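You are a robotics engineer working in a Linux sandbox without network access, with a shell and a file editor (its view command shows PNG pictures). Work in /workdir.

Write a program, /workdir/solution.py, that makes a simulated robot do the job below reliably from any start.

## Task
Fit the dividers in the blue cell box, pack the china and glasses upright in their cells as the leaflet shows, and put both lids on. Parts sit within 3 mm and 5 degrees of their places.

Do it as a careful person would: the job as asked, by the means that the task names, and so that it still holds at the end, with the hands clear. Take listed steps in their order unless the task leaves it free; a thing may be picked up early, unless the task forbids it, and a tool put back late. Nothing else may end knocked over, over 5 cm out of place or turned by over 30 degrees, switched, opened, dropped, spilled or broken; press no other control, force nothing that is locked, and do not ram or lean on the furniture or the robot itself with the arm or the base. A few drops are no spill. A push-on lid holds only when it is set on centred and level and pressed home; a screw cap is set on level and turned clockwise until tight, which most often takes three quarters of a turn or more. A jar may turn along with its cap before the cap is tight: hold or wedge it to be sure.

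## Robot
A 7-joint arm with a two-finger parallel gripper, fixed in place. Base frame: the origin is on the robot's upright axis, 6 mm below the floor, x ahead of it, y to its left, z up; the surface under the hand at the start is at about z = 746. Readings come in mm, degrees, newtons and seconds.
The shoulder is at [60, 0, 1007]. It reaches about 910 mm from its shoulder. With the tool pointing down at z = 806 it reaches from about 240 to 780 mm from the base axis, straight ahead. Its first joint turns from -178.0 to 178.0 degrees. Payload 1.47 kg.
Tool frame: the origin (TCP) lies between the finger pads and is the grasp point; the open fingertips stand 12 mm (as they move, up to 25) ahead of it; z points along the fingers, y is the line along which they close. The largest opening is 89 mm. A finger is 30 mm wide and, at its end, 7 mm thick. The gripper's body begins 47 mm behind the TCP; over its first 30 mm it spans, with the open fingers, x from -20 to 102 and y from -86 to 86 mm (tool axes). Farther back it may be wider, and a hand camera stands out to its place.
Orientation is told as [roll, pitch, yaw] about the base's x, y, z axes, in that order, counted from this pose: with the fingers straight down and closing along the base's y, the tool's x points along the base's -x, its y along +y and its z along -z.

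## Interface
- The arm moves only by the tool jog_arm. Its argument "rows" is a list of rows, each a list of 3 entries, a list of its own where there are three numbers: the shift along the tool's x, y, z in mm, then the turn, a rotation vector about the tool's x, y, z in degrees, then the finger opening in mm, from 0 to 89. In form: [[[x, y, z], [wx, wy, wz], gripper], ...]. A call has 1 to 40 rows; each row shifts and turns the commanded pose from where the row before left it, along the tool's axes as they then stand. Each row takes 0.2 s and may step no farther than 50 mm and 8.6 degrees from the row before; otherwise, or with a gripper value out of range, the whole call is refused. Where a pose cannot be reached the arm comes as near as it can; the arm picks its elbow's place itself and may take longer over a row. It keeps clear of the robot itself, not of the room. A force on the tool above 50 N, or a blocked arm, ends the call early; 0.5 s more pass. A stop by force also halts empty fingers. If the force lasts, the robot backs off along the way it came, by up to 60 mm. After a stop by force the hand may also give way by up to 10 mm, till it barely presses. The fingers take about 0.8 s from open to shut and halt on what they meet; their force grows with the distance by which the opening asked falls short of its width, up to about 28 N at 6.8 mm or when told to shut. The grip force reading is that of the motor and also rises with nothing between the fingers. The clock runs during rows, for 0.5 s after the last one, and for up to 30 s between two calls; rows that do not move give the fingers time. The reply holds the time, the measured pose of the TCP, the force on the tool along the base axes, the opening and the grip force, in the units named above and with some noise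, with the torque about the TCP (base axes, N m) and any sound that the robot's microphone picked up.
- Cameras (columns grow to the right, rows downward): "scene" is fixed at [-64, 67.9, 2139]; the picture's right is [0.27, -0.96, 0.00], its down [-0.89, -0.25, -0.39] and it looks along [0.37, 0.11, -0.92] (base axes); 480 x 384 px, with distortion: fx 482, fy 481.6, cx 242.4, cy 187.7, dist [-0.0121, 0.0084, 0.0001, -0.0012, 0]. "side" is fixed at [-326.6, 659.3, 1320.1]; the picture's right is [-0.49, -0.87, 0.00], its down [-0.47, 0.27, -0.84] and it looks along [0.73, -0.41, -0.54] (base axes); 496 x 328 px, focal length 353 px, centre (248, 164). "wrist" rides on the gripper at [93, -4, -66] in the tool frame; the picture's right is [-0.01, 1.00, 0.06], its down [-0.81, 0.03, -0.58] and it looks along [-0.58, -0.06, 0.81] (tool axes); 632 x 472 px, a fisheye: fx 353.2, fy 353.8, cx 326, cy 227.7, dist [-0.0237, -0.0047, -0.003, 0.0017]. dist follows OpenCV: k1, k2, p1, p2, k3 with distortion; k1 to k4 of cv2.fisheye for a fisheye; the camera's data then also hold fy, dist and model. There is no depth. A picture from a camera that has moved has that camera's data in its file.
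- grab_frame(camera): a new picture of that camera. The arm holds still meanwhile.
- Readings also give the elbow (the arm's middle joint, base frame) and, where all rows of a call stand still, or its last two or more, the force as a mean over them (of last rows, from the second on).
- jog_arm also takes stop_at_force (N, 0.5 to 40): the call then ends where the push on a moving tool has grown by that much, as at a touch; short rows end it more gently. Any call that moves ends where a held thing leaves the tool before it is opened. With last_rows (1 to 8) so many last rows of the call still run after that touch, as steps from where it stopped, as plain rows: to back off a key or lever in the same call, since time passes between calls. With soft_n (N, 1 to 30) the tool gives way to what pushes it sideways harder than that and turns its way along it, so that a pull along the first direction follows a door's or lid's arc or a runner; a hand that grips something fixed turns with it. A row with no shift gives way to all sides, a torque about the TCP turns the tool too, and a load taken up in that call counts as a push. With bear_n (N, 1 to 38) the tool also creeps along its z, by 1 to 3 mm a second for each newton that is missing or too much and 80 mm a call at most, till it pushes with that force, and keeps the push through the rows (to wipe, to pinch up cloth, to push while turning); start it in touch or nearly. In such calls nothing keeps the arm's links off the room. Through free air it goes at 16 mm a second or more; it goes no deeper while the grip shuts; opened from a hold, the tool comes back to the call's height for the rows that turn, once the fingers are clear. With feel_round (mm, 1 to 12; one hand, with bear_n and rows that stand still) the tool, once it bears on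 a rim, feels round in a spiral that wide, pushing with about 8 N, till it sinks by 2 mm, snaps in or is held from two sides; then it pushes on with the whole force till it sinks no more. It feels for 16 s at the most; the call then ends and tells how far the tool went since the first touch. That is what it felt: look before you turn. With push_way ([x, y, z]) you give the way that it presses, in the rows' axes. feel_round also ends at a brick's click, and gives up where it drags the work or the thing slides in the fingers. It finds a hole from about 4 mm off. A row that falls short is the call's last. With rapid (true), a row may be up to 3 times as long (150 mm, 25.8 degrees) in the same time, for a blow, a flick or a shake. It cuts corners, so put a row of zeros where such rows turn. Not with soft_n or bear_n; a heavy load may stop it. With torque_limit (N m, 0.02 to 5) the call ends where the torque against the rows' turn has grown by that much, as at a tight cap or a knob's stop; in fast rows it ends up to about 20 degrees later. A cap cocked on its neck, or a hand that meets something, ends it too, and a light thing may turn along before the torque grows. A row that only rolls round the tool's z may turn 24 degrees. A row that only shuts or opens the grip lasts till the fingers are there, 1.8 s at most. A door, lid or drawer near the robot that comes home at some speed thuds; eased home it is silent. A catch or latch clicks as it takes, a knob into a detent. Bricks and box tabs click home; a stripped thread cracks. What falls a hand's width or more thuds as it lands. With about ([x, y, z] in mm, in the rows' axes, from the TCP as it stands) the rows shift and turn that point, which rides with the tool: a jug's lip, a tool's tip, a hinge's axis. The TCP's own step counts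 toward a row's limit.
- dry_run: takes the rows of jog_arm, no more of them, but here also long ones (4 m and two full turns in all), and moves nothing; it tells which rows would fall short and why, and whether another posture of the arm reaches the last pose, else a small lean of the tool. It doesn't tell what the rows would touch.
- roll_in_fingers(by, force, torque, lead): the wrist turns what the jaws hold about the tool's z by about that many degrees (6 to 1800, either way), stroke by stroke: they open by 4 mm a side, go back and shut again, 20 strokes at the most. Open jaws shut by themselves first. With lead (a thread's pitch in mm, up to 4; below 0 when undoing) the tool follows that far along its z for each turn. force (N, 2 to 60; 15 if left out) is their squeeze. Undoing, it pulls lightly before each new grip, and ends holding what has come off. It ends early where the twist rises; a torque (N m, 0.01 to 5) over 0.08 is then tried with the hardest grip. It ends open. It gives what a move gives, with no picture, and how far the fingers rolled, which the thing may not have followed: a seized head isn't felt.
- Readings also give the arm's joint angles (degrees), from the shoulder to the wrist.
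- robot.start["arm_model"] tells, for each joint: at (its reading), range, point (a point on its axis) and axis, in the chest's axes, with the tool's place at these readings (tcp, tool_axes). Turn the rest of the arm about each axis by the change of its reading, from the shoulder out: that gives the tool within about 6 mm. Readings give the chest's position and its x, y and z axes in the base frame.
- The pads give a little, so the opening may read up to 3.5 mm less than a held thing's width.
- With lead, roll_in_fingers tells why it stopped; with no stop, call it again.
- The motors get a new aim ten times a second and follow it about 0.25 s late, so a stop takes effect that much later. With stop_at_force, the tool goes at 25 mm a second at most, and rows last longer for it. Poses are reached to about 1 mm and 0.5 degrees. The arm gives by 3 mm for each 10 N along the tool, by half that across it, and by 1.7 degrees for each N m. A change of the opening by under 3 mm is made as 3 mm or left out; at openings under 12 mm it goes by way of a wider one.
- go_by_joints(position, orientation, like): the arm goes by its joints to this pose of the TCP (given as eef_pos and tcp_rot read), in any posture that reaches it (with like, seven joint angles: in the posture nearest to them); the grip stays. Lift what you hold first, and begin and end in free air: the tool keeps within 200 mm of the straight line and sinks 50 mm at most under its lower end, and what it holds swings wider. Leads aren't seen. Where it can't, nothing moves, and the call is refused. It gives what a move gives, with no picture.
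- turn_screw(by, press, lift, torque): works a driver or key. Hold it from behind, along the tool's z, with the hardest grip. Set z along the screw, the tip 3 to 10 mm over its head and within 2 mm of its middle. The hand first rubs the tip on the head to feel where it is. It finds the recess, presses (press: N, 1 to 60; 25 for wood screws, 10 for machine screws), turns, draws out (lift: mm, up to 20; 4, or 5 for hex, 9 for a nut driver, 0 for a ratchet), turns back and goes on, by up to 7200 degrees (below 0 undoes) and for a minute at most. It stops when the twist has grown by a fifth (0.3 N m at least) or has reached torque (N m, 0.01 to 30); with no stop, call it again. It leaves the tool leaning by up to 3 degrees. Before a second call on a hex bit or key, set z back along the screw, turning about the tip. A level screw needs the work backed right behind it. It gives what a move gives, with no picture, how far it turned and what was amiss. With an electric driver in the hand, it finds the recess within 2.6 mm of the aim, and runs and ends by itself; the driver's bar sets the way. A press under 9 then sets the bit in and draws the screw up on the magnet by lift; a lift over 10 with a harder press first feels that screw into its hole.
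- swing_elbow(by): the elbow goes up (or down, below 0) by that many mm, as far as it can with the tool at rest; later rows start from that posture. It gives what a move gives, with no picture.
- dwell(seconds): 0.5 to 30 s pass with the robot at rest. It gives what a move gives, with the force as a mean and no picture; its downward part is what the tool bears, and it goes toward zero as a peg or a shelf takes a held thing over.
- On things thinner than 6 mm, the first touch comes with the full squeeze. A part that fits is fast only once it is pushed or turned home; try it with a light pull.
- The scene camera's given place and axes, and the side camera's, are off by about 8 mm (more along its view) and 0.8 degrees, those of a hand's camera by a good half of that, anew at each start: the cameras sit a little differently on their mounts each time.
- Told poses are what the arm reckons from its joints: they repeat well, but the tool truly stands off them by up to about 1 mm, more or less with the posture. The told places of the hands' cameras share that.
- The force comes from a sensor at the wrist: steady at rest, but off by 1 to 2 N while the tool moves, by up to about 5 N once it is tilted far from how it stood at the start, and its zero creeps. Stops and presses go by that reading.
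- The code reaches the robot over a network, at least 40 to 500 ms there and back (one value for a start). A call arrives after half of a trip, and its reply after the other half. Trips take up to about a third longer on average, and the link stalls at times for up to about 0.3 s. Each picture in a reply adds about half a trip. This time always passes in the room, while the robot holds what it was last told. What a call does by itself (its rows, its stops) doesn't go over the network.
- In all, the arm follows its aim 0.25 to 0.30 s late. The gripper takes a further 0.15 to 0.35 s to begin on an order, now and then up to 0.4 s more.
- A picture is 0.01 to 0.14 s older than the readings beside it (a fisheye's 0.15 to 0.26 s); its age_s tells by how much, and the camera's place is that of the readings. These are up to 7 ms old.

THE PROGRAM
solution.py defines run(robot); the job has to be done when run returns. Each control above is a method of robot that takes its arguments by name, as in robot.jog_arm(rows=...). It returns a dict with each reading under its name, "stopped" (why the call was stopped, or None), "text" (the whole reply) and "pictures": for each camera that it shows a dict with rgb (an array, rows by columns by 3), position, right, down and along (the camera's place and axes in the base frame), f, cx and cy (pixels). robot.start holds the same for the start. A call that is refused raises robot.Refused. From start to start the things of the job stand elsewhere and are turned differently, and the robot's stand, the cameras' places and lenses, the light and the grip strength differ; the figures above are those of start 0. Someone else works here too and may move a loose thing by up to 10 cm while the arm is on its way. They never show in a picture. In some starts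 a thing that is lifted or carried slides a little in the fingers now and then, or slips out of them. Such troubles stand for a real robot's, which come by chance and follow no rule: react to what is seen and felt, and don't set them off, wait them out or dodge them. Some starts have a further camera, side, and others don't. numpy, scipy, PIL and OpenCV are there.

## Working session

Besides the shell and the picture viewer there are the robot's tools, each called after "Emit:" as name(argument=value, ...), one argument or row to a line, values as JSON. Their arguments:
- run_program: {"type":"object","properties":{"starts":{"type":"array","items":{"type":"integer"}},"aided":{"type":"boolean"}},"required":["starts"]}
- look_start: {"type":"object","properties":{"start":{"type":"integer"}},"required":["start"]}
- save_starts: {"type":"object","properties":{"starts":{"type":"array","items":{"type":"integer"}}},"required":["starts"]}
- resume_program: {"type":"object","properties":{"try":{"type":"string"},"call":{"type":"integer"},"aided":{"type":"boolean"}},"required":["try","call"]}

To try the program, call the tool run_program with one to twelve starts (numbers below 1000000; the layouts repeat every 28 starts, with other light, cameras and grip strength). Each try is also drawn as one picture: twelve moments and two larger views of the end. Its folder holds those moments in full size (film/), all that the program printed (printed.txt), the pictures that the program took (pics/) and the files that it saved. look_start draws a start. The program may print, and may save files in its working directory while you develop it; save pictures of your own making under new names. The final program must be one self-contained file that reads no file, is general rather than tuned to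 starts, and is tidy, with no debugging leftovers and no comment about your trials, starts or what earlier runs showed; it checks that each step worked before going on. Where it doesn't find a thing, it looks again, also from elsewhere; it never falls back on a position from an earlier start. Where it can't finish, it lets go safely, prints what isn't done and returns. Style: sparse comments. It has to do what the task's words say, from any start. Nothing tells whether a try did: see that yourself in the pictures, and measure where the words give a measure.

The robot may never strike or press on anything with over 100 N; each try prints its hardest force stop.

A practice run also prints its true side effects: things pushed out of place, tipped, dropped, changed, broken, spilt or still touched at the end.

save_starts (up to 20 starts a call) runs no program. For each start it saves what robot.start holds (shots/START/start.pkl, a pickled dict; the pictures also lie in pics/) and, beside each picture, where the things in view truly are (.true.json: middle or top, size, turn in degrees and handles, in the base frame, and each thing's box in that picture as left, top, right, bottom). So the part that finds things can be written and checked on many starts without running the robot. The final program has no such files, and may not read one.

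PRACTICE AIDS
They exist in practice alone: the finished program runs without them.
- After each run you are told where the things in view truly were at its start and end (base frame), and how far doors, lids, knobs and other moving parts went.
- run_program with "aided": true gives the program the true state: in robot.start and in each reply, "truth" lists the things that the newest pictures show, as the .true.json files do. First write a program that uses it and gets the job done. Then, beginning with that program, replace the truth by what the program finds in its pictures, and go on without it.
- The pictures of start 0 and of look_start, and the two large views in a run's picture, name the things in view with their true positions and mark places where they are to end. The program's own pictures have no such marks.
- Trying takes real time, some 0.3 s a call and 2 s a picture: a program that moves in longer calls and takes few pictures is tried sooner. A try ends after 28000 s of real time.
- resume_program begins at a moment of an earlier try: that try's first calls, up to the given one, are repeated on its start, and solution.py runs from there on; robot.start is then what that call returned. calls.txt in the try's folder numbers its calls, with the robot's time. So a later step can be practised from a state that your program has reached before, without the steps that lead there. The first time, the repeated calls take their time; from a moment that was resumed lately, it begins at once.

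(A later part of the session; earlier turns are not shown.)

```bash
cd /workdir && ls && wc -l parts/* && cat parts/60_job.py
```

```text
build.sh
dbg_run.py
dbg_snap.py
dbg_tail.py
dv.py
e1.py
ed.py
extra.json
final_029.py
ld.py
lib.py
mk.sh
mont.py
mv.sh
parts
parts_024
parts_028
parts_old
pics
refine.py
runs
sh2.py
shots
show.py
solution.py
src
st.py
start0
t1.py
t10.py
t11.py
t12.py
t13.py
t14.py
t15.py
t16.py
t17.py
t18.py
t19.py
t2.py
t20.py
t21.py
t22.py
t23.py
t24.py
t25.py
t26.py
t27.py
t28.py
t29.py
t3.py
t30.py
t31.py
t32.py
t33.py
t34.py
t35.py
t36.py
t37.py
t38.py
t39.py
t4.py
t40.py
t41.py
t42.py
t43.py
t44.py
t45.py
t5.py
t6.py
t7.py
t70.py
t8.py
t9.py
tr.py
v
zm.py
  107 parts/00_head.py
   69 parts/05_hand.py
  195 parts/10_view.py
  299 parts/20_shapes.py
  283 parts/30_find.py
  192 parts/50_arm.py
  334 parts/60_job.py
  372 parts/70_pack.py
 1851 total
# ---------------------------------------------------------------- the bench

def seat_at(column, row, yaw=0.0, z=Box.floor):
    return Pose(np.array([column * PITCH, row * PITCH, z]), yawed(yaw))


STEPS = ([(LONG, seat_at(0, row)) for row in (0.5, -0.5)]
         + [(SHORT, seat_at(column, 0, 90)) for column in (0, -1, 1)]
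         + [(GLASS, seat_at(column, 1)) for column in COLUMNS]
         + [(EGG_CUP, seat_at(column, 0)) for column in COLUMNS]
         + [(shape, seat_at(column, -1)) for shape, column in zip((SALT, PEPPER, VASE, POT), COLUMNS)]
         + [(POT_LID, seat_at(COLUMNS[-1], -1, z=Box.floor + POT_LID_SEAT)), (LID, seat_at(0, 0, z=Box.shoulder))])


@dataclass(eq=False)
class Thing:
    """A packed thing has a seat, its pose in the box's frame, and the hold by which it was put there."""
    shape: object
    pose: Pose
    seat: Pose = None
    hold: Pose = None

    @property
    def packed(self):
        return self.seat is not None


class Bench:
    """What is known of the table and the things on it, and the means to look at them."""

    def __init__(self, robot):
        self.robot, self.arm = robot, Arm(robot)
        self.level, self.scale, self.azimuth = ROUGH_TABLE, 1.0, 0.0
        self.todo, self.things = list(STEPS), []
        self.corners = self.leaflet = self.rack = self.fixtures = np.zeros((0, 3))
        self.box = self.held = self.hold = self.white = None
        self.fallen = set()

    def loose(self):
        return [thing for thing in self.things if thing is not self.box and not thing.packed]

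    def packed_china(self):
        return [thing for thing in self.things if thing.packed and isinstance(thing.shape, Turned)]

    def missing(self, kind=object):
        shapes = [shape for shape, _ in self.todo]
        for thing in self.loose():
            shapes.remove(thing.shape)
        return [shape for shape in shapes if isinstance(shape, kind)]

    def middle(self, thing):
        return thing.pose(UP * thing.shape.height * self.scale / 2)

    def over_box(self, thing):
        return (abs(self.box.pose.local(self.cloud(thing))[:, :2]) < np.array(Box.outer) * self.scale).all(1).any()

    def exposed(self, thing):
        if isinstance(thing.shape, Turned) and self.over_box(thing):
            return Above(thing.shape, thing.pose, self.scale, self.level + (Box.height - 6) * self.scale)
        return thing.shape

    def block(self, shape):
        half = np.array([*shape.half, 0]) * self.scale
        return [(-half, half + UP * shape.height * self.scale)]

    def takes_up(self, thing, point):
        x, y, z = thing.pose.local(point)
        point = [np.hypot(x, y), 0, z] if isinstance(thing.shape, Turned) else [x, y, z]
        return distance_to(self.block(thing.shape), np.array(point)) < 9

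    def cloud(self, thing):
        pose = self.arm.pose @ self.hold if thing is self.held else thing.pose
        return pose(hull_of(thing.shape) * self.scale)

    def neighbours(self, thing, point):
        clouds = [self.fixtures] + [self.cloud(other) for other in self.things if other is not thing]
        clouds = [cloud[norm(cloud[:, :2] - point[:2]) < 240] for cloud in clouds]
        return [cloud for cloud in clouds if len(cloud)]

    def crowding(self, hand, gap, clouds):
        """Grows as the hand comes near to the table or the clouds; infinite where it would touch."""
        blocks = hand_blocks(gap)
        rooms = np.r_[lowest(hand, gap) - self.level, [distance_to(blocks, hand.local(cloud)) for cloud in clouds]]
        return np.inf if rooms.min() < 1 else np.sum(np.maximum(12 - rooms, 0) ** 4) / 150

    def raised(self, hand, load=None):
        """The hand's pose lifted till it, and its load of points, pass over everything on the table."""
        if load is None and self.held:
            load = (hand @ self.hold)(hull_of(self.held.shape) * self.scale)
        bottom = min(lowest(hand, 0), lowest(hand, 89), np.inf if load is None else load[:, 2].min())
        return hand.shifted(UP * max(0.0, self.level + LID.bar_top * self.scale + 20 - bottom))

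    def passes(self, hand):
        if self.held and distance_to(self.block(self.held.shape), (hand @ self.hold).local(self.fixtures)) < 20:
            return False
        return distance_to(hand_blocks(89), hand.local(self.fixtures[norm(self.fixtures - hand.p) < 300])) > 20

    def route(self, start, end):
        """A swing from start to end, drawn in toward the shoulder till it is clear and within reach."""
        arm = self.arm
        for radius in (900, 620, 540, 460):
            inner = [pose.shifted(heading(arm.polar(pose)[1]) * min(0, radius - arm.polar(pose)[0]))
                     for pose in (start, end)]
            path = [self.raised(pose) for pose in arm.swing(*inner)]
            if all(self.passes(pose) for pose in path) and arm.reaches(*path[::2]):
                break
        return [inner[0], *path, end]

    def straighten(self):
        """Brings the elbow up and unwinds the wrist, high over the table."""
        arm = self.arm
        azimuth = np.clip(arm.polar(arm.aim)[1], -80, 80)
        note("straighten", arm.joints)
        for radius, twist in ((470, 180), (430, 250), (430, 110)):
            pose = Pose(arm.around(radius, azimuth, self.level + 330), hand_axes(azimuth + twist))
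            arm.move(*arm.swing(arm.aim, pose))
            if arm.unfold(pose):
                return

    def travel(self, goal, opening=None):
        arm = self.arm
        for attempt in range(3):
            start = self.raised(arm.aim)
            if start.p[2] > arm.aim.p[2] + 1:
                arm.move(start, step=20)
            if attempt == 2 or arm.askew and (attempt or not self.held):
                self.straighten()
            if arm.move(*self.route(arm.aim, self.raised(goal)), opening=opening) and arm.move(self.raised(goal)):
                return
            note("WARN travel", arm.stopped)
        raise Trouble("the arm does not get to its place")

    def look_from(self, pose):
        self.travel(pose, None if self.held else 89)
        return self.arm.look()

    def look_at(self, target, offset):
        return self.look_from(self.arm.vantage(target + offset, target))

    def unhidden(self, view, thing):
        """The view without the held thing and the china that may stand in front of this thing."""
        limit = min(apart(view.pose.p, thing.pose.p) - 5, 300) if isinstance(thing.shape, Turned) else 300
        return view.without(self.cloud(other) for other in self.things if other is not thing and (
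            other is self.held or isinstance(other.shape, Turned) and apart(view.pose.p, other.pose.p) < limit))

    def refit(self, thing, views):
        """The thing as the views show it, allowing for a small shift along the table."""
        give = [1.5 if isinstance(thing.shape, Divider) else 4, 4, 0.3, 0, 0, 2]
        views, frame = [self.unhidden(view, thing) for view in views], Pose(self.middle(thing), yawed(thing.pose.yaw))
        fits = []
        for spread, shift in itertools.product((1, 3, 5, 7, 9) if thing.shape is LID else (1,), AROUND):
            start = thing.pose.shifted(frame.R @ shift * spread)
            fits.append(fit(views, self.exposed(thing), start, self.scale, give, (6, 4, 3, 2, 2), about=frame))
            if fits[-1].quality > (0.85 if thing.shape is LID else 0.7):
                break
        return best_of(fits)

    def survey(self):
        arm = self.arm
        first, last = table_span(View(self.robot.start["pictures"]["scene"]), arm.shoulder)
        self.azimuth = (first + last) / 2
        arm.move(Pose(at_height(arm.pose.p, self.level + 350), arm.pose.R))
        views = []
        for radius, twist in ((570, 270), (520, 90), (620, 250)):
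            poses = [arm.eye_on(arm.around(radius, azimuth, ROUGH_TABLE), twist, 21, 430)
                     for azimuth in np.linspace(last - 12, first + 12, 7)]
            if not views:
                arm.unfold(poses[0])
            views += [self.look_from(pose) for pose in poses if arm.reaches(pose)]
            if self.calibrate(self.spot_box(self.whole_plan(4), views), views):
                break
        else:
            raise Trouble("the box was not found")
        self.find_lid(self.whole_plan(4), views)
        self.map_table(views)
        self.adopt(self.china(standing_pieces, self.whole_plan(2), views))
        self.read_label()
        self.find_rack(views)
        note("missing", [shape.name for shape in self.missing()])
        self.search(self.box.pose.p, lambda: not self.missing())

    def whole_plan(self, cell):
        return Plan(self.arm.around(650, self.azimuth, self.level), (480, 850), cell, self.azimuth)

    def spot_box(self, plan, views):
        picture, seen = mosaic(plan, views)
        warm = warmth(picture)
        return best_of(fit(nearest(views, pose.p, 3), Box(), pose, scale, [20, 20, 15, 0, 0, 5], WIDE, 0.03)
                       for pose in rectangles(plan, views, (110, 83), 48, seen & (warm > np.percentile(warm[seen], 10)))
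                       for scale in (0.95, 1.0, 1.05, 1.1))

    def calibrate(self, rough, views):
        """Views all round the box give its pose and size, the table's height and the camera's true seat."""
        arm = self.arm
        poses = [arm.eye_on(rough.pose(UP * 40), *way) for way in
                 ((295, -10, 290), (250, 35, 290), (180, 0, 330), (180, 20, 250), (110, 35, 290), (65, -10, 290))]
        close = [self.look_from(pose) for pose in poses if arm.reaches(pose)]
        found = best_of(fit(close + nearest(views, rough.pose.p, 3), Box(), rough.pose, rough.scale,
                            [10, 10, 10, 0, 0, 3], (18, 14, 10, 7, 5, 3, 2, 2, 2), 0.05, mount)
                        for mount in np.random.default_rng(0).normal(size=(16, 6)) * [3, 3, 4, 0.3, 0.3, 0.3])
        note("box", found.pose.p, found.pose.yaw, found.scale, found.mount, rough.quality, found.quality)
        if found.quality > 0.68:
            self.box = Thing(Box(), found.pose)
            self.things.append(self.box)
            self.scale, self.level, arm.mount = found.scale, found.pose.p[2], found.mount
            arm.centre_camera(close)
        views += close
        for view in views:
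            view.remount(arm.mount)
            view.mask_gripper()
        self.white = tint_at(close, found.pose(block_points((-95, -70, 4), (95, 70, 4), 10)))
        return self.box is not None

    def find_lid(self, plan, views):
        if self.missing(Lid):
            fits = [fit(nearest(views, pose.p, 3), LID, self.facing_robot(pose), self.scale, [20, 20, 0, 0, 0, 5], WIDE)
                    for pose in rectangles(plan, views, LID.half, LID.height * self.scale, self.open_table(plan))]
            self.adopt((found.quality ** 2, LID, found.pose) for found in fits)

    def facing_robot(self, pose):
        return pose if pose.local(self.arm.shoulder)[1] < 0 else pose.turned(180)

    def map_table(self, views):
        shoulder, known = self.arm.shoulder, [self.cloud(thing) for thing in self.things]
        self.corners, self.leaflet = table_and_leaflet(self.whole_plan(4), views, known, shoulder)
        sides = sorted(zip(self.corners, np.roll(self.corners, 1, 0)), key=lambda side: apart(sum(side) / 2, shoulder))
        walls = [line(a, b, UP, step=25).points + 40 * unit((a + b) / 2 - self.corners.mean(0)) + UP * z
                 for a, b in sides[1:] for z in range(50, 400, 40)]
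        self.fixtures = np.concatenate([self.leaflet] + walls)

    def on_table(self, point):
        return cv2.pointPolygonTest(self.corners[:, :2].astype(np.float32), point[:2].tolist(), False) > 0

    def open_table(self, plan):
        allowed = (plan.inside(self.corners, -15) | (len(self.corners) == 0)) & ~plan.inside(self.leaflet, -5)
        for thing in self.things:
            if thing is not self.held and not thing.packed:
                allowed &= ~plan.inside(self.cloud(thing), -5)
        return allowed

    def china(self, finder, plan, views):
        return finder(plan, views, self.missing(Turned), self.scale, self.white, self.open_table(plan))

    def tumbled(self, shape, centre, views):
        """Guesses at a thing that has fallen into the box, or onto or against something."""
        if isinstance(shape, Divider):
            plan = Plan(self.box.pose.p, 260, 1)
            yield from standing_dividers(plan, views, self.scale, plan.inside(self.cloud(self.box), -100), [Box.height])
            return
        if shape is LID:
            plan, top, play = Plan(centre, 330, 7), 170, 10
            attitudes = [R @ self.box.pose.turned(yaw).R for R in leanings((0, 14), 16) for yaw in range(-60, 61, 8)]
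        else:
            plan, top, play, attitudes = Plan(centre, 200, 3), 110, 5, leanings(range(0, 181, 15), 16)
            views = [view.without(self.cloud(other) for other in self.things if other.shape is shape) for view in views]
        for pose in tumbled_poses(plan, views, shape, self.scale, attitudes, top)[:60]:
            thing = Thing(shape, pose)
            for reaches in (WIDE, (4, 3, 2)):
                found = fit(views, self.exposed(thing), thing.pose, self.scale, [play, play, play, 8, 8, 8], reaches,
                            about=Pose(self.middle(thing), pose.R))
                thing.pose = found.pose
            if found.seen > 0.4 and self.cloud(thing)[:, 2].min() > self.level - 3:
                tint = 1 if shape is LID else likeness(shape, views, found.pose, self.scale, self.white)
                yield 0.85 * found.quality * tint, shape, found.pose

    def adopt(self, guesses):
        """Takes the best guesses at the missing things for true, but no two in one place."""
        for score, shape, pose in sorted(guesses, key=lambda guess: -guess[0]):
            thing, others = Thing(shape, pose), self.loose() + ([] if shape is LID else self.packed_china())
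            if score > 0.5 and shape in self.missing() and not any(self.takes_up(other, self.middle(thing))
                                                                   for other in others):
                self.things.append(thing)
                note("found", shape.name, pose.p, pose.yaw, pose.tilt, score)

    def read_label(self):
        """Turns the box's frame so that the labelled side is its front."""
        box = self.box
        box.pose = self.facing_robot(box.pose)
        wall = block_points((-100, -Box.half[1], 7), (100, -Box.half[1], 19), 3)
        for sideways in (0, 0, 90, 90, -90, -90):
            view = self.look_at(box.pose([0, -60, 20]), box.pose.R @ [sideways, -180, 270])
            view = view.without(self.cloud(thing) for thing in self.things if thing is not box)
            points = box.pose(wall * self.scale)
            light, seen = sample(view.rgb, view.project(points))[:, 0], view.sees(points)
            middle, ends = light[seen & (abs(wall[:, 0]) < 45)], light[seen & (abs(wall[:, 0]) > 55)]
            note("label", len(middle), len(ends), np.median(middle), np.median(ends))
            if min(len(middle), len(ends)) > 20 and np.median(middle) > 1.5 * np.median(ends) + 5:
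                return
            box.pose = box.pose.turned(180)
        raise Trouble("the box's label was not found")

    def find_rack(self, views):
        plan = self.whole_plan(2)
        stripes = ndimage.gaussian_filter(edges_at(plan, views, 45 * self.scale) * self.open_table(plan), 20)
        for at in peaks(np.abs(stripes), 25, 3):
            self.examine(plan.points[at], plan.frame.yaw + np.degrees(np.angle(stripes[at])) / 2)
            racked = [thing.pose for thing in self.things
                      if isinstance(thing.shape, Divider) and thing.pose.p[2] > self.level + RACK_FLOOR / 2]
            if racked:
                self.rack = np.concatenate([pose(block_points((-75, -40, 0), (75, 40, 0), 40)) for pose in racked])
                return

    def examine(self, centre, across):
        """Looks closely at a part of the table and brings what is known of it up to date."""
        centre = at_height(centre, self.level)
        views = [self.look_at(centre + UP * 30, UP * 260 + heading(across) * offset) for offset in (-130, 0, 130)]
        for thing in self.loose():
            if apart(thing.pose.p, centre) < 200:
                found = self.refit(thing, views)
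                if found.quality < 0.35 and found.seen > 0.5:
                    note("WARN forgot", thing.shape.name, found.quality)
                    self.things.remove(thing)
        self.find_lid(Plan(centre, 300, 4), views)
        if self.missing(Turned):
            plan = Plan(centre, 220, 2)
            self.adopt([*self.china(standing_pieces, plan, views), *self.china(lying_pieces, plan, views)])
        if self.missing(Divider):
            plan = Plan(centre, 240, 1)
            feet = [0, RACK_FLOOR, RACK_TOP] if self.fallen else [0, RACK_FLOOR]
            self.adopt(standing_dividers(plan, views, self.scale, self.open_table(plan), feet))
        for shape in self.fallen.intersection(self.missing()):
            self.adopt(self.tumbled(shape, centre, views))

    def search(self, place, done, across=0.0):
        """Examines the place from all sides, then the whole table, till done() holds."""
        spots = [self.arm.around(radius, self.azimuth + angle, self.level)
                 for radius in (470, 680) for angle in range(-60, 61, 20)]
        spots = sorted((spot for spot in spots if self.on_table(spot)), key=lambda spot: apart(spot, place))
        for centre, angle in [(place, 0), (place, 90), (place, 45)] + [(spot, 90) for spot in spots]:
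            if not done():
                with contextlib.suppress(Trouble):
                    self.examine(centre, across + angle)
```

```bash
cd /workdir && sed -n 1,420p parts/70_pack.py
```

```text
# ---------------------------------------------------------------- packing

PRESS = 16.0
DITHER = ((0, 0, 0), (0, 0, 0), (0, 0.6, 0), (0, -0.6, 0), (2, 0, 0), (-2, 0, 0), (0, 0, 0.4), (0, 0, -0.4))


class Packer(Bench):
    """hold is the held thing's pose in the tool frame; a seat is a pose in the box's frame."""

    def choose_grip(self, thing, pose, seat=None):
        """The best grip by which the thing, at that pose, can be brought to the seat, or just moved."""
        arm, clouds, best = self.arm, self.neighbours(thing, pose.p), Grip(np.inf, None, 0)
        load = pose(hull_of(thing.shape) * self.scale)
        grips = sorted(thing.shape.grips(pose, self.scale, bearing(pose.p - arm.shoulder)), key=lambda grip: grip.cost)
        for bend, gape in ((BENT, GAPE), (BENT, TIGHT_GAPE), (STRETCHED, GAPE)):
            for grip in (replace(grip, gape=gape, square=grip.square and seat is not None) for grip in grips):
                if grip.cost < best.cost:
                    grip.cost += self.crowding(grip.hand, grip.opening, clouds)
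                if (grip.cost < best.cost and arm.reaches(self.raised(grip.hand, load), grip.hand, bend=bend)
                        and (not grip.square or self.choose_seat(thing, grip.hand.inverse() @ pose, seat))):
                    best = grip
            if best.hand:
                break
        return best

    def choose_thing(self, shape, seat):
        """What to take next, and how: first what has fallen on the box; where there is no room, a neighbour."""
        things = [thing for thing in self.loose() if thing.shape is shape]
        things = [thing for thing in things if self.over_box(thing)] or things
        if not things:
            raise Trouble(f"no {shape.name} was found")
        grips = {thing: self.choose_grip(thing, thing.pose, seat) for thing in things}
        thing = min(things, key=lambda thing: grips[thing].cost)
        if grips[thing].hand:
            return thing, grips[thing]
        gaps = {other: norm(self.cloud(other) - self.middle(thing)).min() for other in self.loose()}
        for other in sorted(gaps, key=gaps.get):
            grip = self.choose_grip(other, other.pose)
            if gaps[other] < 70 and grip.hand:
                return other, grip
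        raise Trouble(f"the {shape.name} cannot be gripped where it is")

    def easiest(self, thing, hold, goals):
        """Of these poses for a thing held in that way, the one that suits the arm best, or None."""
        clouds, options = self.neighbours(thing, goals[0].p), []
        for goal in goals:
            hand = goal @ hold.inverse()
            cost = self.crowding(hand, self.release_gap(thing), clouds) + abs(self.arm.polar(hand)[3] - 180) / 30
            options.append((cost, goal, hand))
        for cost, goal, hand in sorted(options, key=lambda option: option[0]):
            if cost < np.inf and self.arm.reaches(hand, self.raised(hand, goal(hull_of(thing.shape) * self.scale))):
                return goal
        return None

    def choose_seat(self, thing, hold, seat):
        goal = self.easiest(thing, hold, [self.box.pose @ seat.turned(angle) for angle in thing.shape.turns])
        return goal and self.box.pose.inverse() @ goal

    def release_gap(self, thing):
        return max(self.arm.gap + 7 if thing is self.held else thing.shape.width * self.scale + 5.5, 14)

    def sight(self, thing, view):
        found = self.refit(thing, [view])
        note("sight", thing.shape.name, found.pose.p, found.pose.p - thing.pose.p, found.pose.yaw - thing.pose.yaw, found.quality, found.seen)
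        if found.quality < 0.4:
            raise Gone
        thing.pose = found.pose

    def grasp(self, thing, hold, width):
        """Lowers the open hand round the thing and closes it."""
        arm, hand, opening = self.arm, thing.pose @ hold.inverse(), self.arm.opening
        if not arm.move(backed(hand), hand, step=5, stop_at_force=5):
            raise Gone
        if not thing.packed:
            self.sight(thing, arm.look())
        arm.settle(thing.pose @ hold.inverse(), [UP * 20], step=5, stop_at_force=5)
        arm.close()
        if abs(arm.gap + 1.6 - width) > 4.5:
            arm.open(max(opening, arm.gap + 7))
            raise Gone

    def pick(self, thing, grip):
        arm, hold = self.arm, grip.hand.inverse() @ thing.pose
        note("grip", thing.shape.name, grip.cost, arm.polar(grip.hand))
        self.sight(thing, self.look_from(grip.hand))
        arm.move(self.raised(backed(thing.pose @ hold.inverse())), opening=grip.opening, rest=4)
        self.grasp(thing, hold, grip.width)
        if isinstance(thing.shape, Divider):
            thing.pose = thing.pose.turned(wrap(hand_yaw(arm.pose) - thing.pose.yaw, 180))
        else:
            thing.pose = self.refit(thing, [arm.look()]).pose
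        self.held, self.hold = thing, arm.pose.inverse() @ thing.pose
        if isinstance(thing.shape, Divider):
            self.hold.p[1] = 0
        note("closed", arm.gap, grip.width, self.hold.p, hold.p, arm.force)
        arm.move(self.raised(arm.aim), step=5, stop_at_force=25)
        self.check_hold(arm.look())

    def check_hold(self, view):
        """Measures how the held thing sits in the fingers. China counts as having slid only where that is plain."""
        arm, shape = self.arm, self.held.shape
        if isinstance(shape, Divider):
            return
        pose, pads = arm.pose @ self.hold, arm.pose.nudged([0, 0, tip_reach(arm.gap) - 8, 0, 0, 0])

        def measured(start, play):
            return fit([view], shape, start, self.scale, play, (10, 7, 4, 3, 2, 2), about=pads)

        def bettered(found, start):
            if found.quality > 0.93:
                return found
            other = measured(start, shape.play)
            slide = other.pose(pose.local(pads.p)) - pads.p
            return best_of([found, other]) if norm((slide + 6 * UP) / [11, 11, 15]) < 1 else found

        found, chance = measured(pose, shape.play), np.random.default_rng(0)
        for sag in range(3, 19, 3):
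            found = bettered(found, pose.shifted(-UP * sag))
        for spread in np.linspace(1, 2.5, 50):
            step = chance.normal(size=6) * (chance.random(6) < 0.6) * shape.play * spread
            found = bettered(found, found.pose.nudged_about(pads, step))
        moved = norm(found.pose(hull_of(shape)) - pose(hull_of(shape))).max()
        note("hold", shape.name, (found.pose.p - pose.p) @ arm.pose.R, turn_of(found.pose.R @ pose.R.T) @ arm.pose.R, measured(pose, [1, 1, 0, 0, 0, 0]).quality, found.quality, arm.gap)
        if shape is LID or moved > 2.8 and found.quality > measured(pose, [1, 1, 0, 0, 0, 0]).quality + 0.15:
            if moved > 2.2: note("SLID", shape.name, (found.pose.p - pose.p) @ arm.pose.R, turn_of(found.pose.R @ pose.R.T) @ arm.pose.R, found.quality)
            self.hold = arm.pose.inverse() @ found.pose

    def check_box(self, view):
        found = self.refit(self.box, [view])
        note("box", self.box.pose.local(found.pose.p), found.pose.yaw - self.box.pose.yaw, found.quality, found.seen)
        if found.seen > 0.25 and found.quality > 0.6:
            self.shift_box(found.pose)
        return found.seen <= 0.25 or found.quality > 0.45

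    def shift_box(self, pose):
        change = pose @ self.box.pose.inverse()
        for thing in self.things:
            if thing.packed:
                thing.pose = change @ thing.pose
        self.box.pose = pose

    def find_box_again(self):
        box = self.box
        note("WARN box lost")
        for across in (0, 90):
            views = [self.unhidden(self.look_at(box.pose(UP * 40), UP * 300 + heading(across) * offset), box)
                     for offset in (-100, 0, 100)]
            poses = rectangles(Plan(box.pose.p, 300, 4), views, (110, 83), 48, True)
            found = best_of(fit(views, box.shape, pose.turned(0 if abs(wrap(pose.yaw - box.pose.yaw)) < 90 else 180),
                                self.scale, [20, 20, 0, 0, 0, 5], WIDE) for pose in [box.pose] + poses)
            if found.quality > 0.55:
                return self.shift_box(found.pose)
        raise Trouble("the box was lost from sight")

    def footprint(self):
        """The middle of the held thing's underside and, unless it is round, its corners, in the tool frame."""
        (low, high), = self.block(self.held.shape)
        return self.hold([np.zeros(3)] if isinstance(self.held.shape, Turned) else [low, at_height(high, 0)])

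    def lower(self, goal, force, step=3.0):
        """Lowers the held thing onto the goal till it bears; gives how far over the goal it stopped."""
        arm, target = self.arm, goal @ self.hold.inverse()
        arm.move(Pose(at_height(arm.aim.p, target.p[2] - 5 - force / 3), arm.aim.R), step=step, stop_at_force=force)
        note("lowered", force, arm.pose.p - target.p, arm.force, bool(arm.stopped))
        return arm.pose.p[2] - target.p[2]

    def insert(self, seat):
        arm, shape = self.arm, self.held.shape
        lift = UP * (max(Box.height * self.scale - seat.p[2], 8) + 9)
        for x, y, yaw in DITHER:
            arm.move((self.box.pose @ seat @ self.hold.inverse()).shifted(lift), step=5, rest=1, stop_at_force=6)
            view = arm.look()
            self.check_hold(view)
            if not self.check_box(view):
                self.approach(seat)
                continue
            goal = self.box.pose @ seat.nudged([x, y, 0, 0, 0, yaw])
            target = goal @ self.hold.inverse()
            arm.settle(target.shifted(lift), self.footprint(), step=5, stop_at_force=6)
            if isinstance(shape, Turned):
                arm.settle(target.shifted(UP * 3), self.footprint(), step=4, stop_at_force=3)
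            high = self.lower(goal, 3, 1) if isinstance(shape, Turned) else self.lower(goal, 6, 2)
            if high < 12 and (shape is POT_LID or not isinstance(shape, Turned)):
                high = self.lower(goal, 8 if shape is POT_LID else PRESS, 1)
            if abs(high) < (4 if shape in (POT_LID, LID) else 10):
                return True
            note("WARN high", shape.name, high)
            arm.move(Pose(at_height(arm.aim.p, max(target.p[2] + lift[2], arm.aim.p[2] + 5)), arm.aim.R), step=4)
        return False

    def approach(self, seat):
        """Carries the held thing to high over its seat, and makes sure of the box."""
        for _ in range(3):
            view = self.look_from(self.box.pose @ seat @ self.hold.inverse())
            self.check_hold(view)
            if self.check_box(view):
                return self.travel(self.box.pose @ seat @ self.hold.inverse())
            self.find_box_again()
        raise Trouble("the box was lost from sight")

    def let_go(self):
        arm, thing = self.arm, self.held
        thing.pose = arm.pose @ self.hold
        arm.open(self.release_gap(thing))
        self.held = None
        arm.move(backed(arm.aim), step=6)
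        arm.move(self.raised(arm.aim), step=20)

    def free_spots(self, thing):
        plan = self.whole_plan(5)
        free = self.open_table(plan) & plan.inside(self.corners) & ~plan.inside(self.rack)
        room = cv2.distanceTransform(free.astype(np.uint8), cv2.DIST_L2, 5) * plan.cell
        room -= np.hypot(*thing.shape.half) * self.scale
        radius = norm((plan.points - self.arm.shoulder)[..., :2])
        score = np.minimum(room, 60) - np.maximum(abs(radius - 570) - 70, 0) - norm(plan.points - thing.pose.p) / 50
        return [plan.points[at] for at in peaks((score + 150) * (room > 8), 9, 8)]

    def set_down(self):
        """Stands the held thing in the open; failing that, lays it where it is best taken to be stood up."""
        thing, spots = self.held, self.free_spots(self.held)
        for spot in spots:
            goal = self.easiest(thing, self.hold, [Pose(spot, yawed(angle)) for angle in range(0, 360, 15)])
            if goal:
                return self.put(goal)
        for share in (0, 0.3, 0.6) if isinstance(thing.shape, Turned) else ():
            rest = thing.shape.lying(share * (thing.pose.tilt - 90))
            lay = Pose(rest.p * self.scale, rest.R).turned(180 - bearing(thing.pose.R[2]))
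            goals = [Pose(spot, yawed(bearing(self.arm.shoulder - spot) + angle)) @ lay
                     for spot in spots for angle in range(-90, 91, 30)]
            goals = [goal for goal in goals if self.easiest(thing, self.hold, [goal])]
            if goals:
                return self.put(min(goals, key=lambda goal: self.choose_grip(thing, goal).cost))
        raise Trouble(f"there is no room to set the {thing.shape.name} down")

    def put(self, goal):
        thing = self.held
        self.check_hold(self.look_from(goal @ self.hold.inverse()))
        for x, y, yaw in DITHER:
            target = goal.nudged([x, y, 0, 0, 0, yaw]) @ self.hold.inverse()
            self.travel(target)
            self.arm.move(target.shifted(UP * 9), step=5, stop_at_force=5)
            if self.lower(goal, 3, 1) < 10 or not isinstance(thing.shape, Divider):
                break
        self.let_go()
        thing.pose = goal

    def inspect(self, thing):
        """Looks at a packed thing; gives how far it is off its place."""
        shape, goal = thing.shape, self.box.pose @ thing.seat
        top = goal(UP * shape.height * self.scale)
        if isinstance(shape, Turned):
            views, give = [self.look_at(top, UP * 175)], [4, 4, 4, 0, 0, 0]
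        elif isinstance(shape, Divider):
            views, give = [self.look_at(top, goal.R @ [0, y, 240]) for y in (-90, 90)], [1, 1, 3, 0, 2, 0.5]
        else:
            views, give = [self.look_at(top, goal.R @ [x, -150, 260]) for x in (-150, 150)], [3, 3, 3, 2, 2, 2]
        self.check_box(views[-1].without([self.cloud(thing)] * (shape is LID)))
        goal = self.box.pose @ thing.seat
        outline = Crown(shape) if isinstance(shape, Turned) else shape
        found = best_of(fit(views, outline, goal.shifted(shift), self.scale, give, (8, 6, 4, 3, 2, 2))
                        for shift in AROUND + [(0, 0, 6)])
        note("placed", shape.name, self.box.pose.R.T @ (found.pose.p - goal.p), (found.pose.p - goal.p) @ (goal @ thing.hold.inverse()).R, turn_of(goal.R.T @ found.pose.R), found.quality)
        if found.quality < 0.35:
            raise Gone
        if isinstance(shape, Turned):
            thing.pose = Pose(at_height(found.pose.p, goal.p[2]), goal.R)
            return apart(thing.pose.p, goal.p)
        thing.pose = found.pose
        return (self.cloud(thing) - goal(hull_of(shape) * self.scale))[:, 2].max()

    def correct(self, thing):
        """Takes a packed thing again where it is, and eases it to its place."""
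        arm, hold = self.arm, thing.hold
        goal = self.box.pose @ (self.choose_seat(thing, hold, thing.seat) or thing.seat)
        note("WARN correct", thing.shape.name, goal.local(thing.pose.p))
        thing.pose = Pose(thing.pose.p, goal.R)
        self.travel(thing.pose @ hold.inverse(), self.release_gap(thing))
        self.grasp(thing, hold, thing.shape.width * self.scale)
        self.held, self.hold = thing, hold
        if isinstance(thing.shape, Turned):
            arm.settle((goal @ hold.inverse()).shifted(UP * 2), self.footprint(), step=2, stop_at_force=8)
        self.lower(goal, 3 if isinstance(thing.shape, Turned) else PRESS, 1)
        self.let_go()

    def true_up(self, thing, limits=(1.8, 2.0, 2.2)):
        for limit in limits:
            if self.inspect(thing) < limit:
                return
            try:
                self.correct(thing)
            except Gone:
                note("WARN correct failed")
                self.held = None
        if self.inspect(thing) > 3:
            print(f"The {thing.shape.name} may be more than 3 mm off its place.")

    def place(self, thing, seat):
        self.approach(seat)
        try:
            home = self.insert(seat)
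        except Gone:
            # Dividers and the box lid may have dropped home; the look that follows tells.
            if isinstance(thing.shape, Turned):
                raise
            home = True
        if not home:
            note("WARN put back", thing.shape.name)
            self.put(thing.pose)
            self.find_box_again()
            raise Gone
        self.let_go()
        thing.seat, thing.hold, self.box.shape = seat, self.hold, Box(open_grooves=False)
        self.true_up(thing)

    def pack(self, shape, seat):
        for _ in range(14):
            self.search(self.box.pose.p, lambda: any(thing.shape is shape for thing in self.loose()))
            thing, grip = self.choose_thing(shape, seat)
            try:
                self.pick(thing, grip)
                turned_seat = grip.square and self.choose_seat(thing, self.hold, seat)
                if turned_seat:
                    return self.place(thing, turned_seat)
                note("REGRASP", thing.shape.name)
                self.set_down()
            except Gone:
                note("GONE", shape.name, self.arm.pose.p)
                self.look_for(thing)
        raise Trouble(f"the {shape.name} could not be put in its place")

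    def look_for(self, thing):
        place = self.cloud(thing).mean(0)
        self.things.remove(thing)
        if thing is self.held or self.over_box(thing):
            self.fallen.add(thing.shape)
        self.held, lacking = None, self.missing().count(thing.shape)
        self.search(place, lambda: self.missing().count(thing.shape) < lacking, thing.pose.yaw + 90)

    def review(self):
        """Makes sure that the china still stands as it was packed."""
        for thing in self.packed_china():
            try:
                self.true_up(thing, (2.1, 2.2))
            except Gone:
                self.todo.insert(0, (thing.shape, Pose(thing.seat.p / self.scale, thing.seat.R)))
                self.look_for(thing)

    def work(self):
        self.survey()
        while self.todo:
            if self.todo[0][0] is POT_LID:
                self.review()
            shape, seat = self.todo[0]
            self.pack(shape, Pose(seat.p * self.scale, seat.R))
            self.todo.pop(0)

    def withdraw(self):
        if self.held:
            self.put(self.held.pose)
        azimuth = self.azimuth + 40
        self.travel(Pose(self.arm.around(450, azimuth, self.level + 320), hand_axes(azimuth + 250)))


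def run(robot):
    packer = Packer(robot)
    for stage in (packer.work, packer.withdraw):
        try:
            stage()
        except Exception as trouble:
            print("Stopped:", str(trouble) or trouble.__doc__)
    if packer.todo:
        print("Not packed:", ", ".join(shape.name for shape, _ in packer.todo))
```

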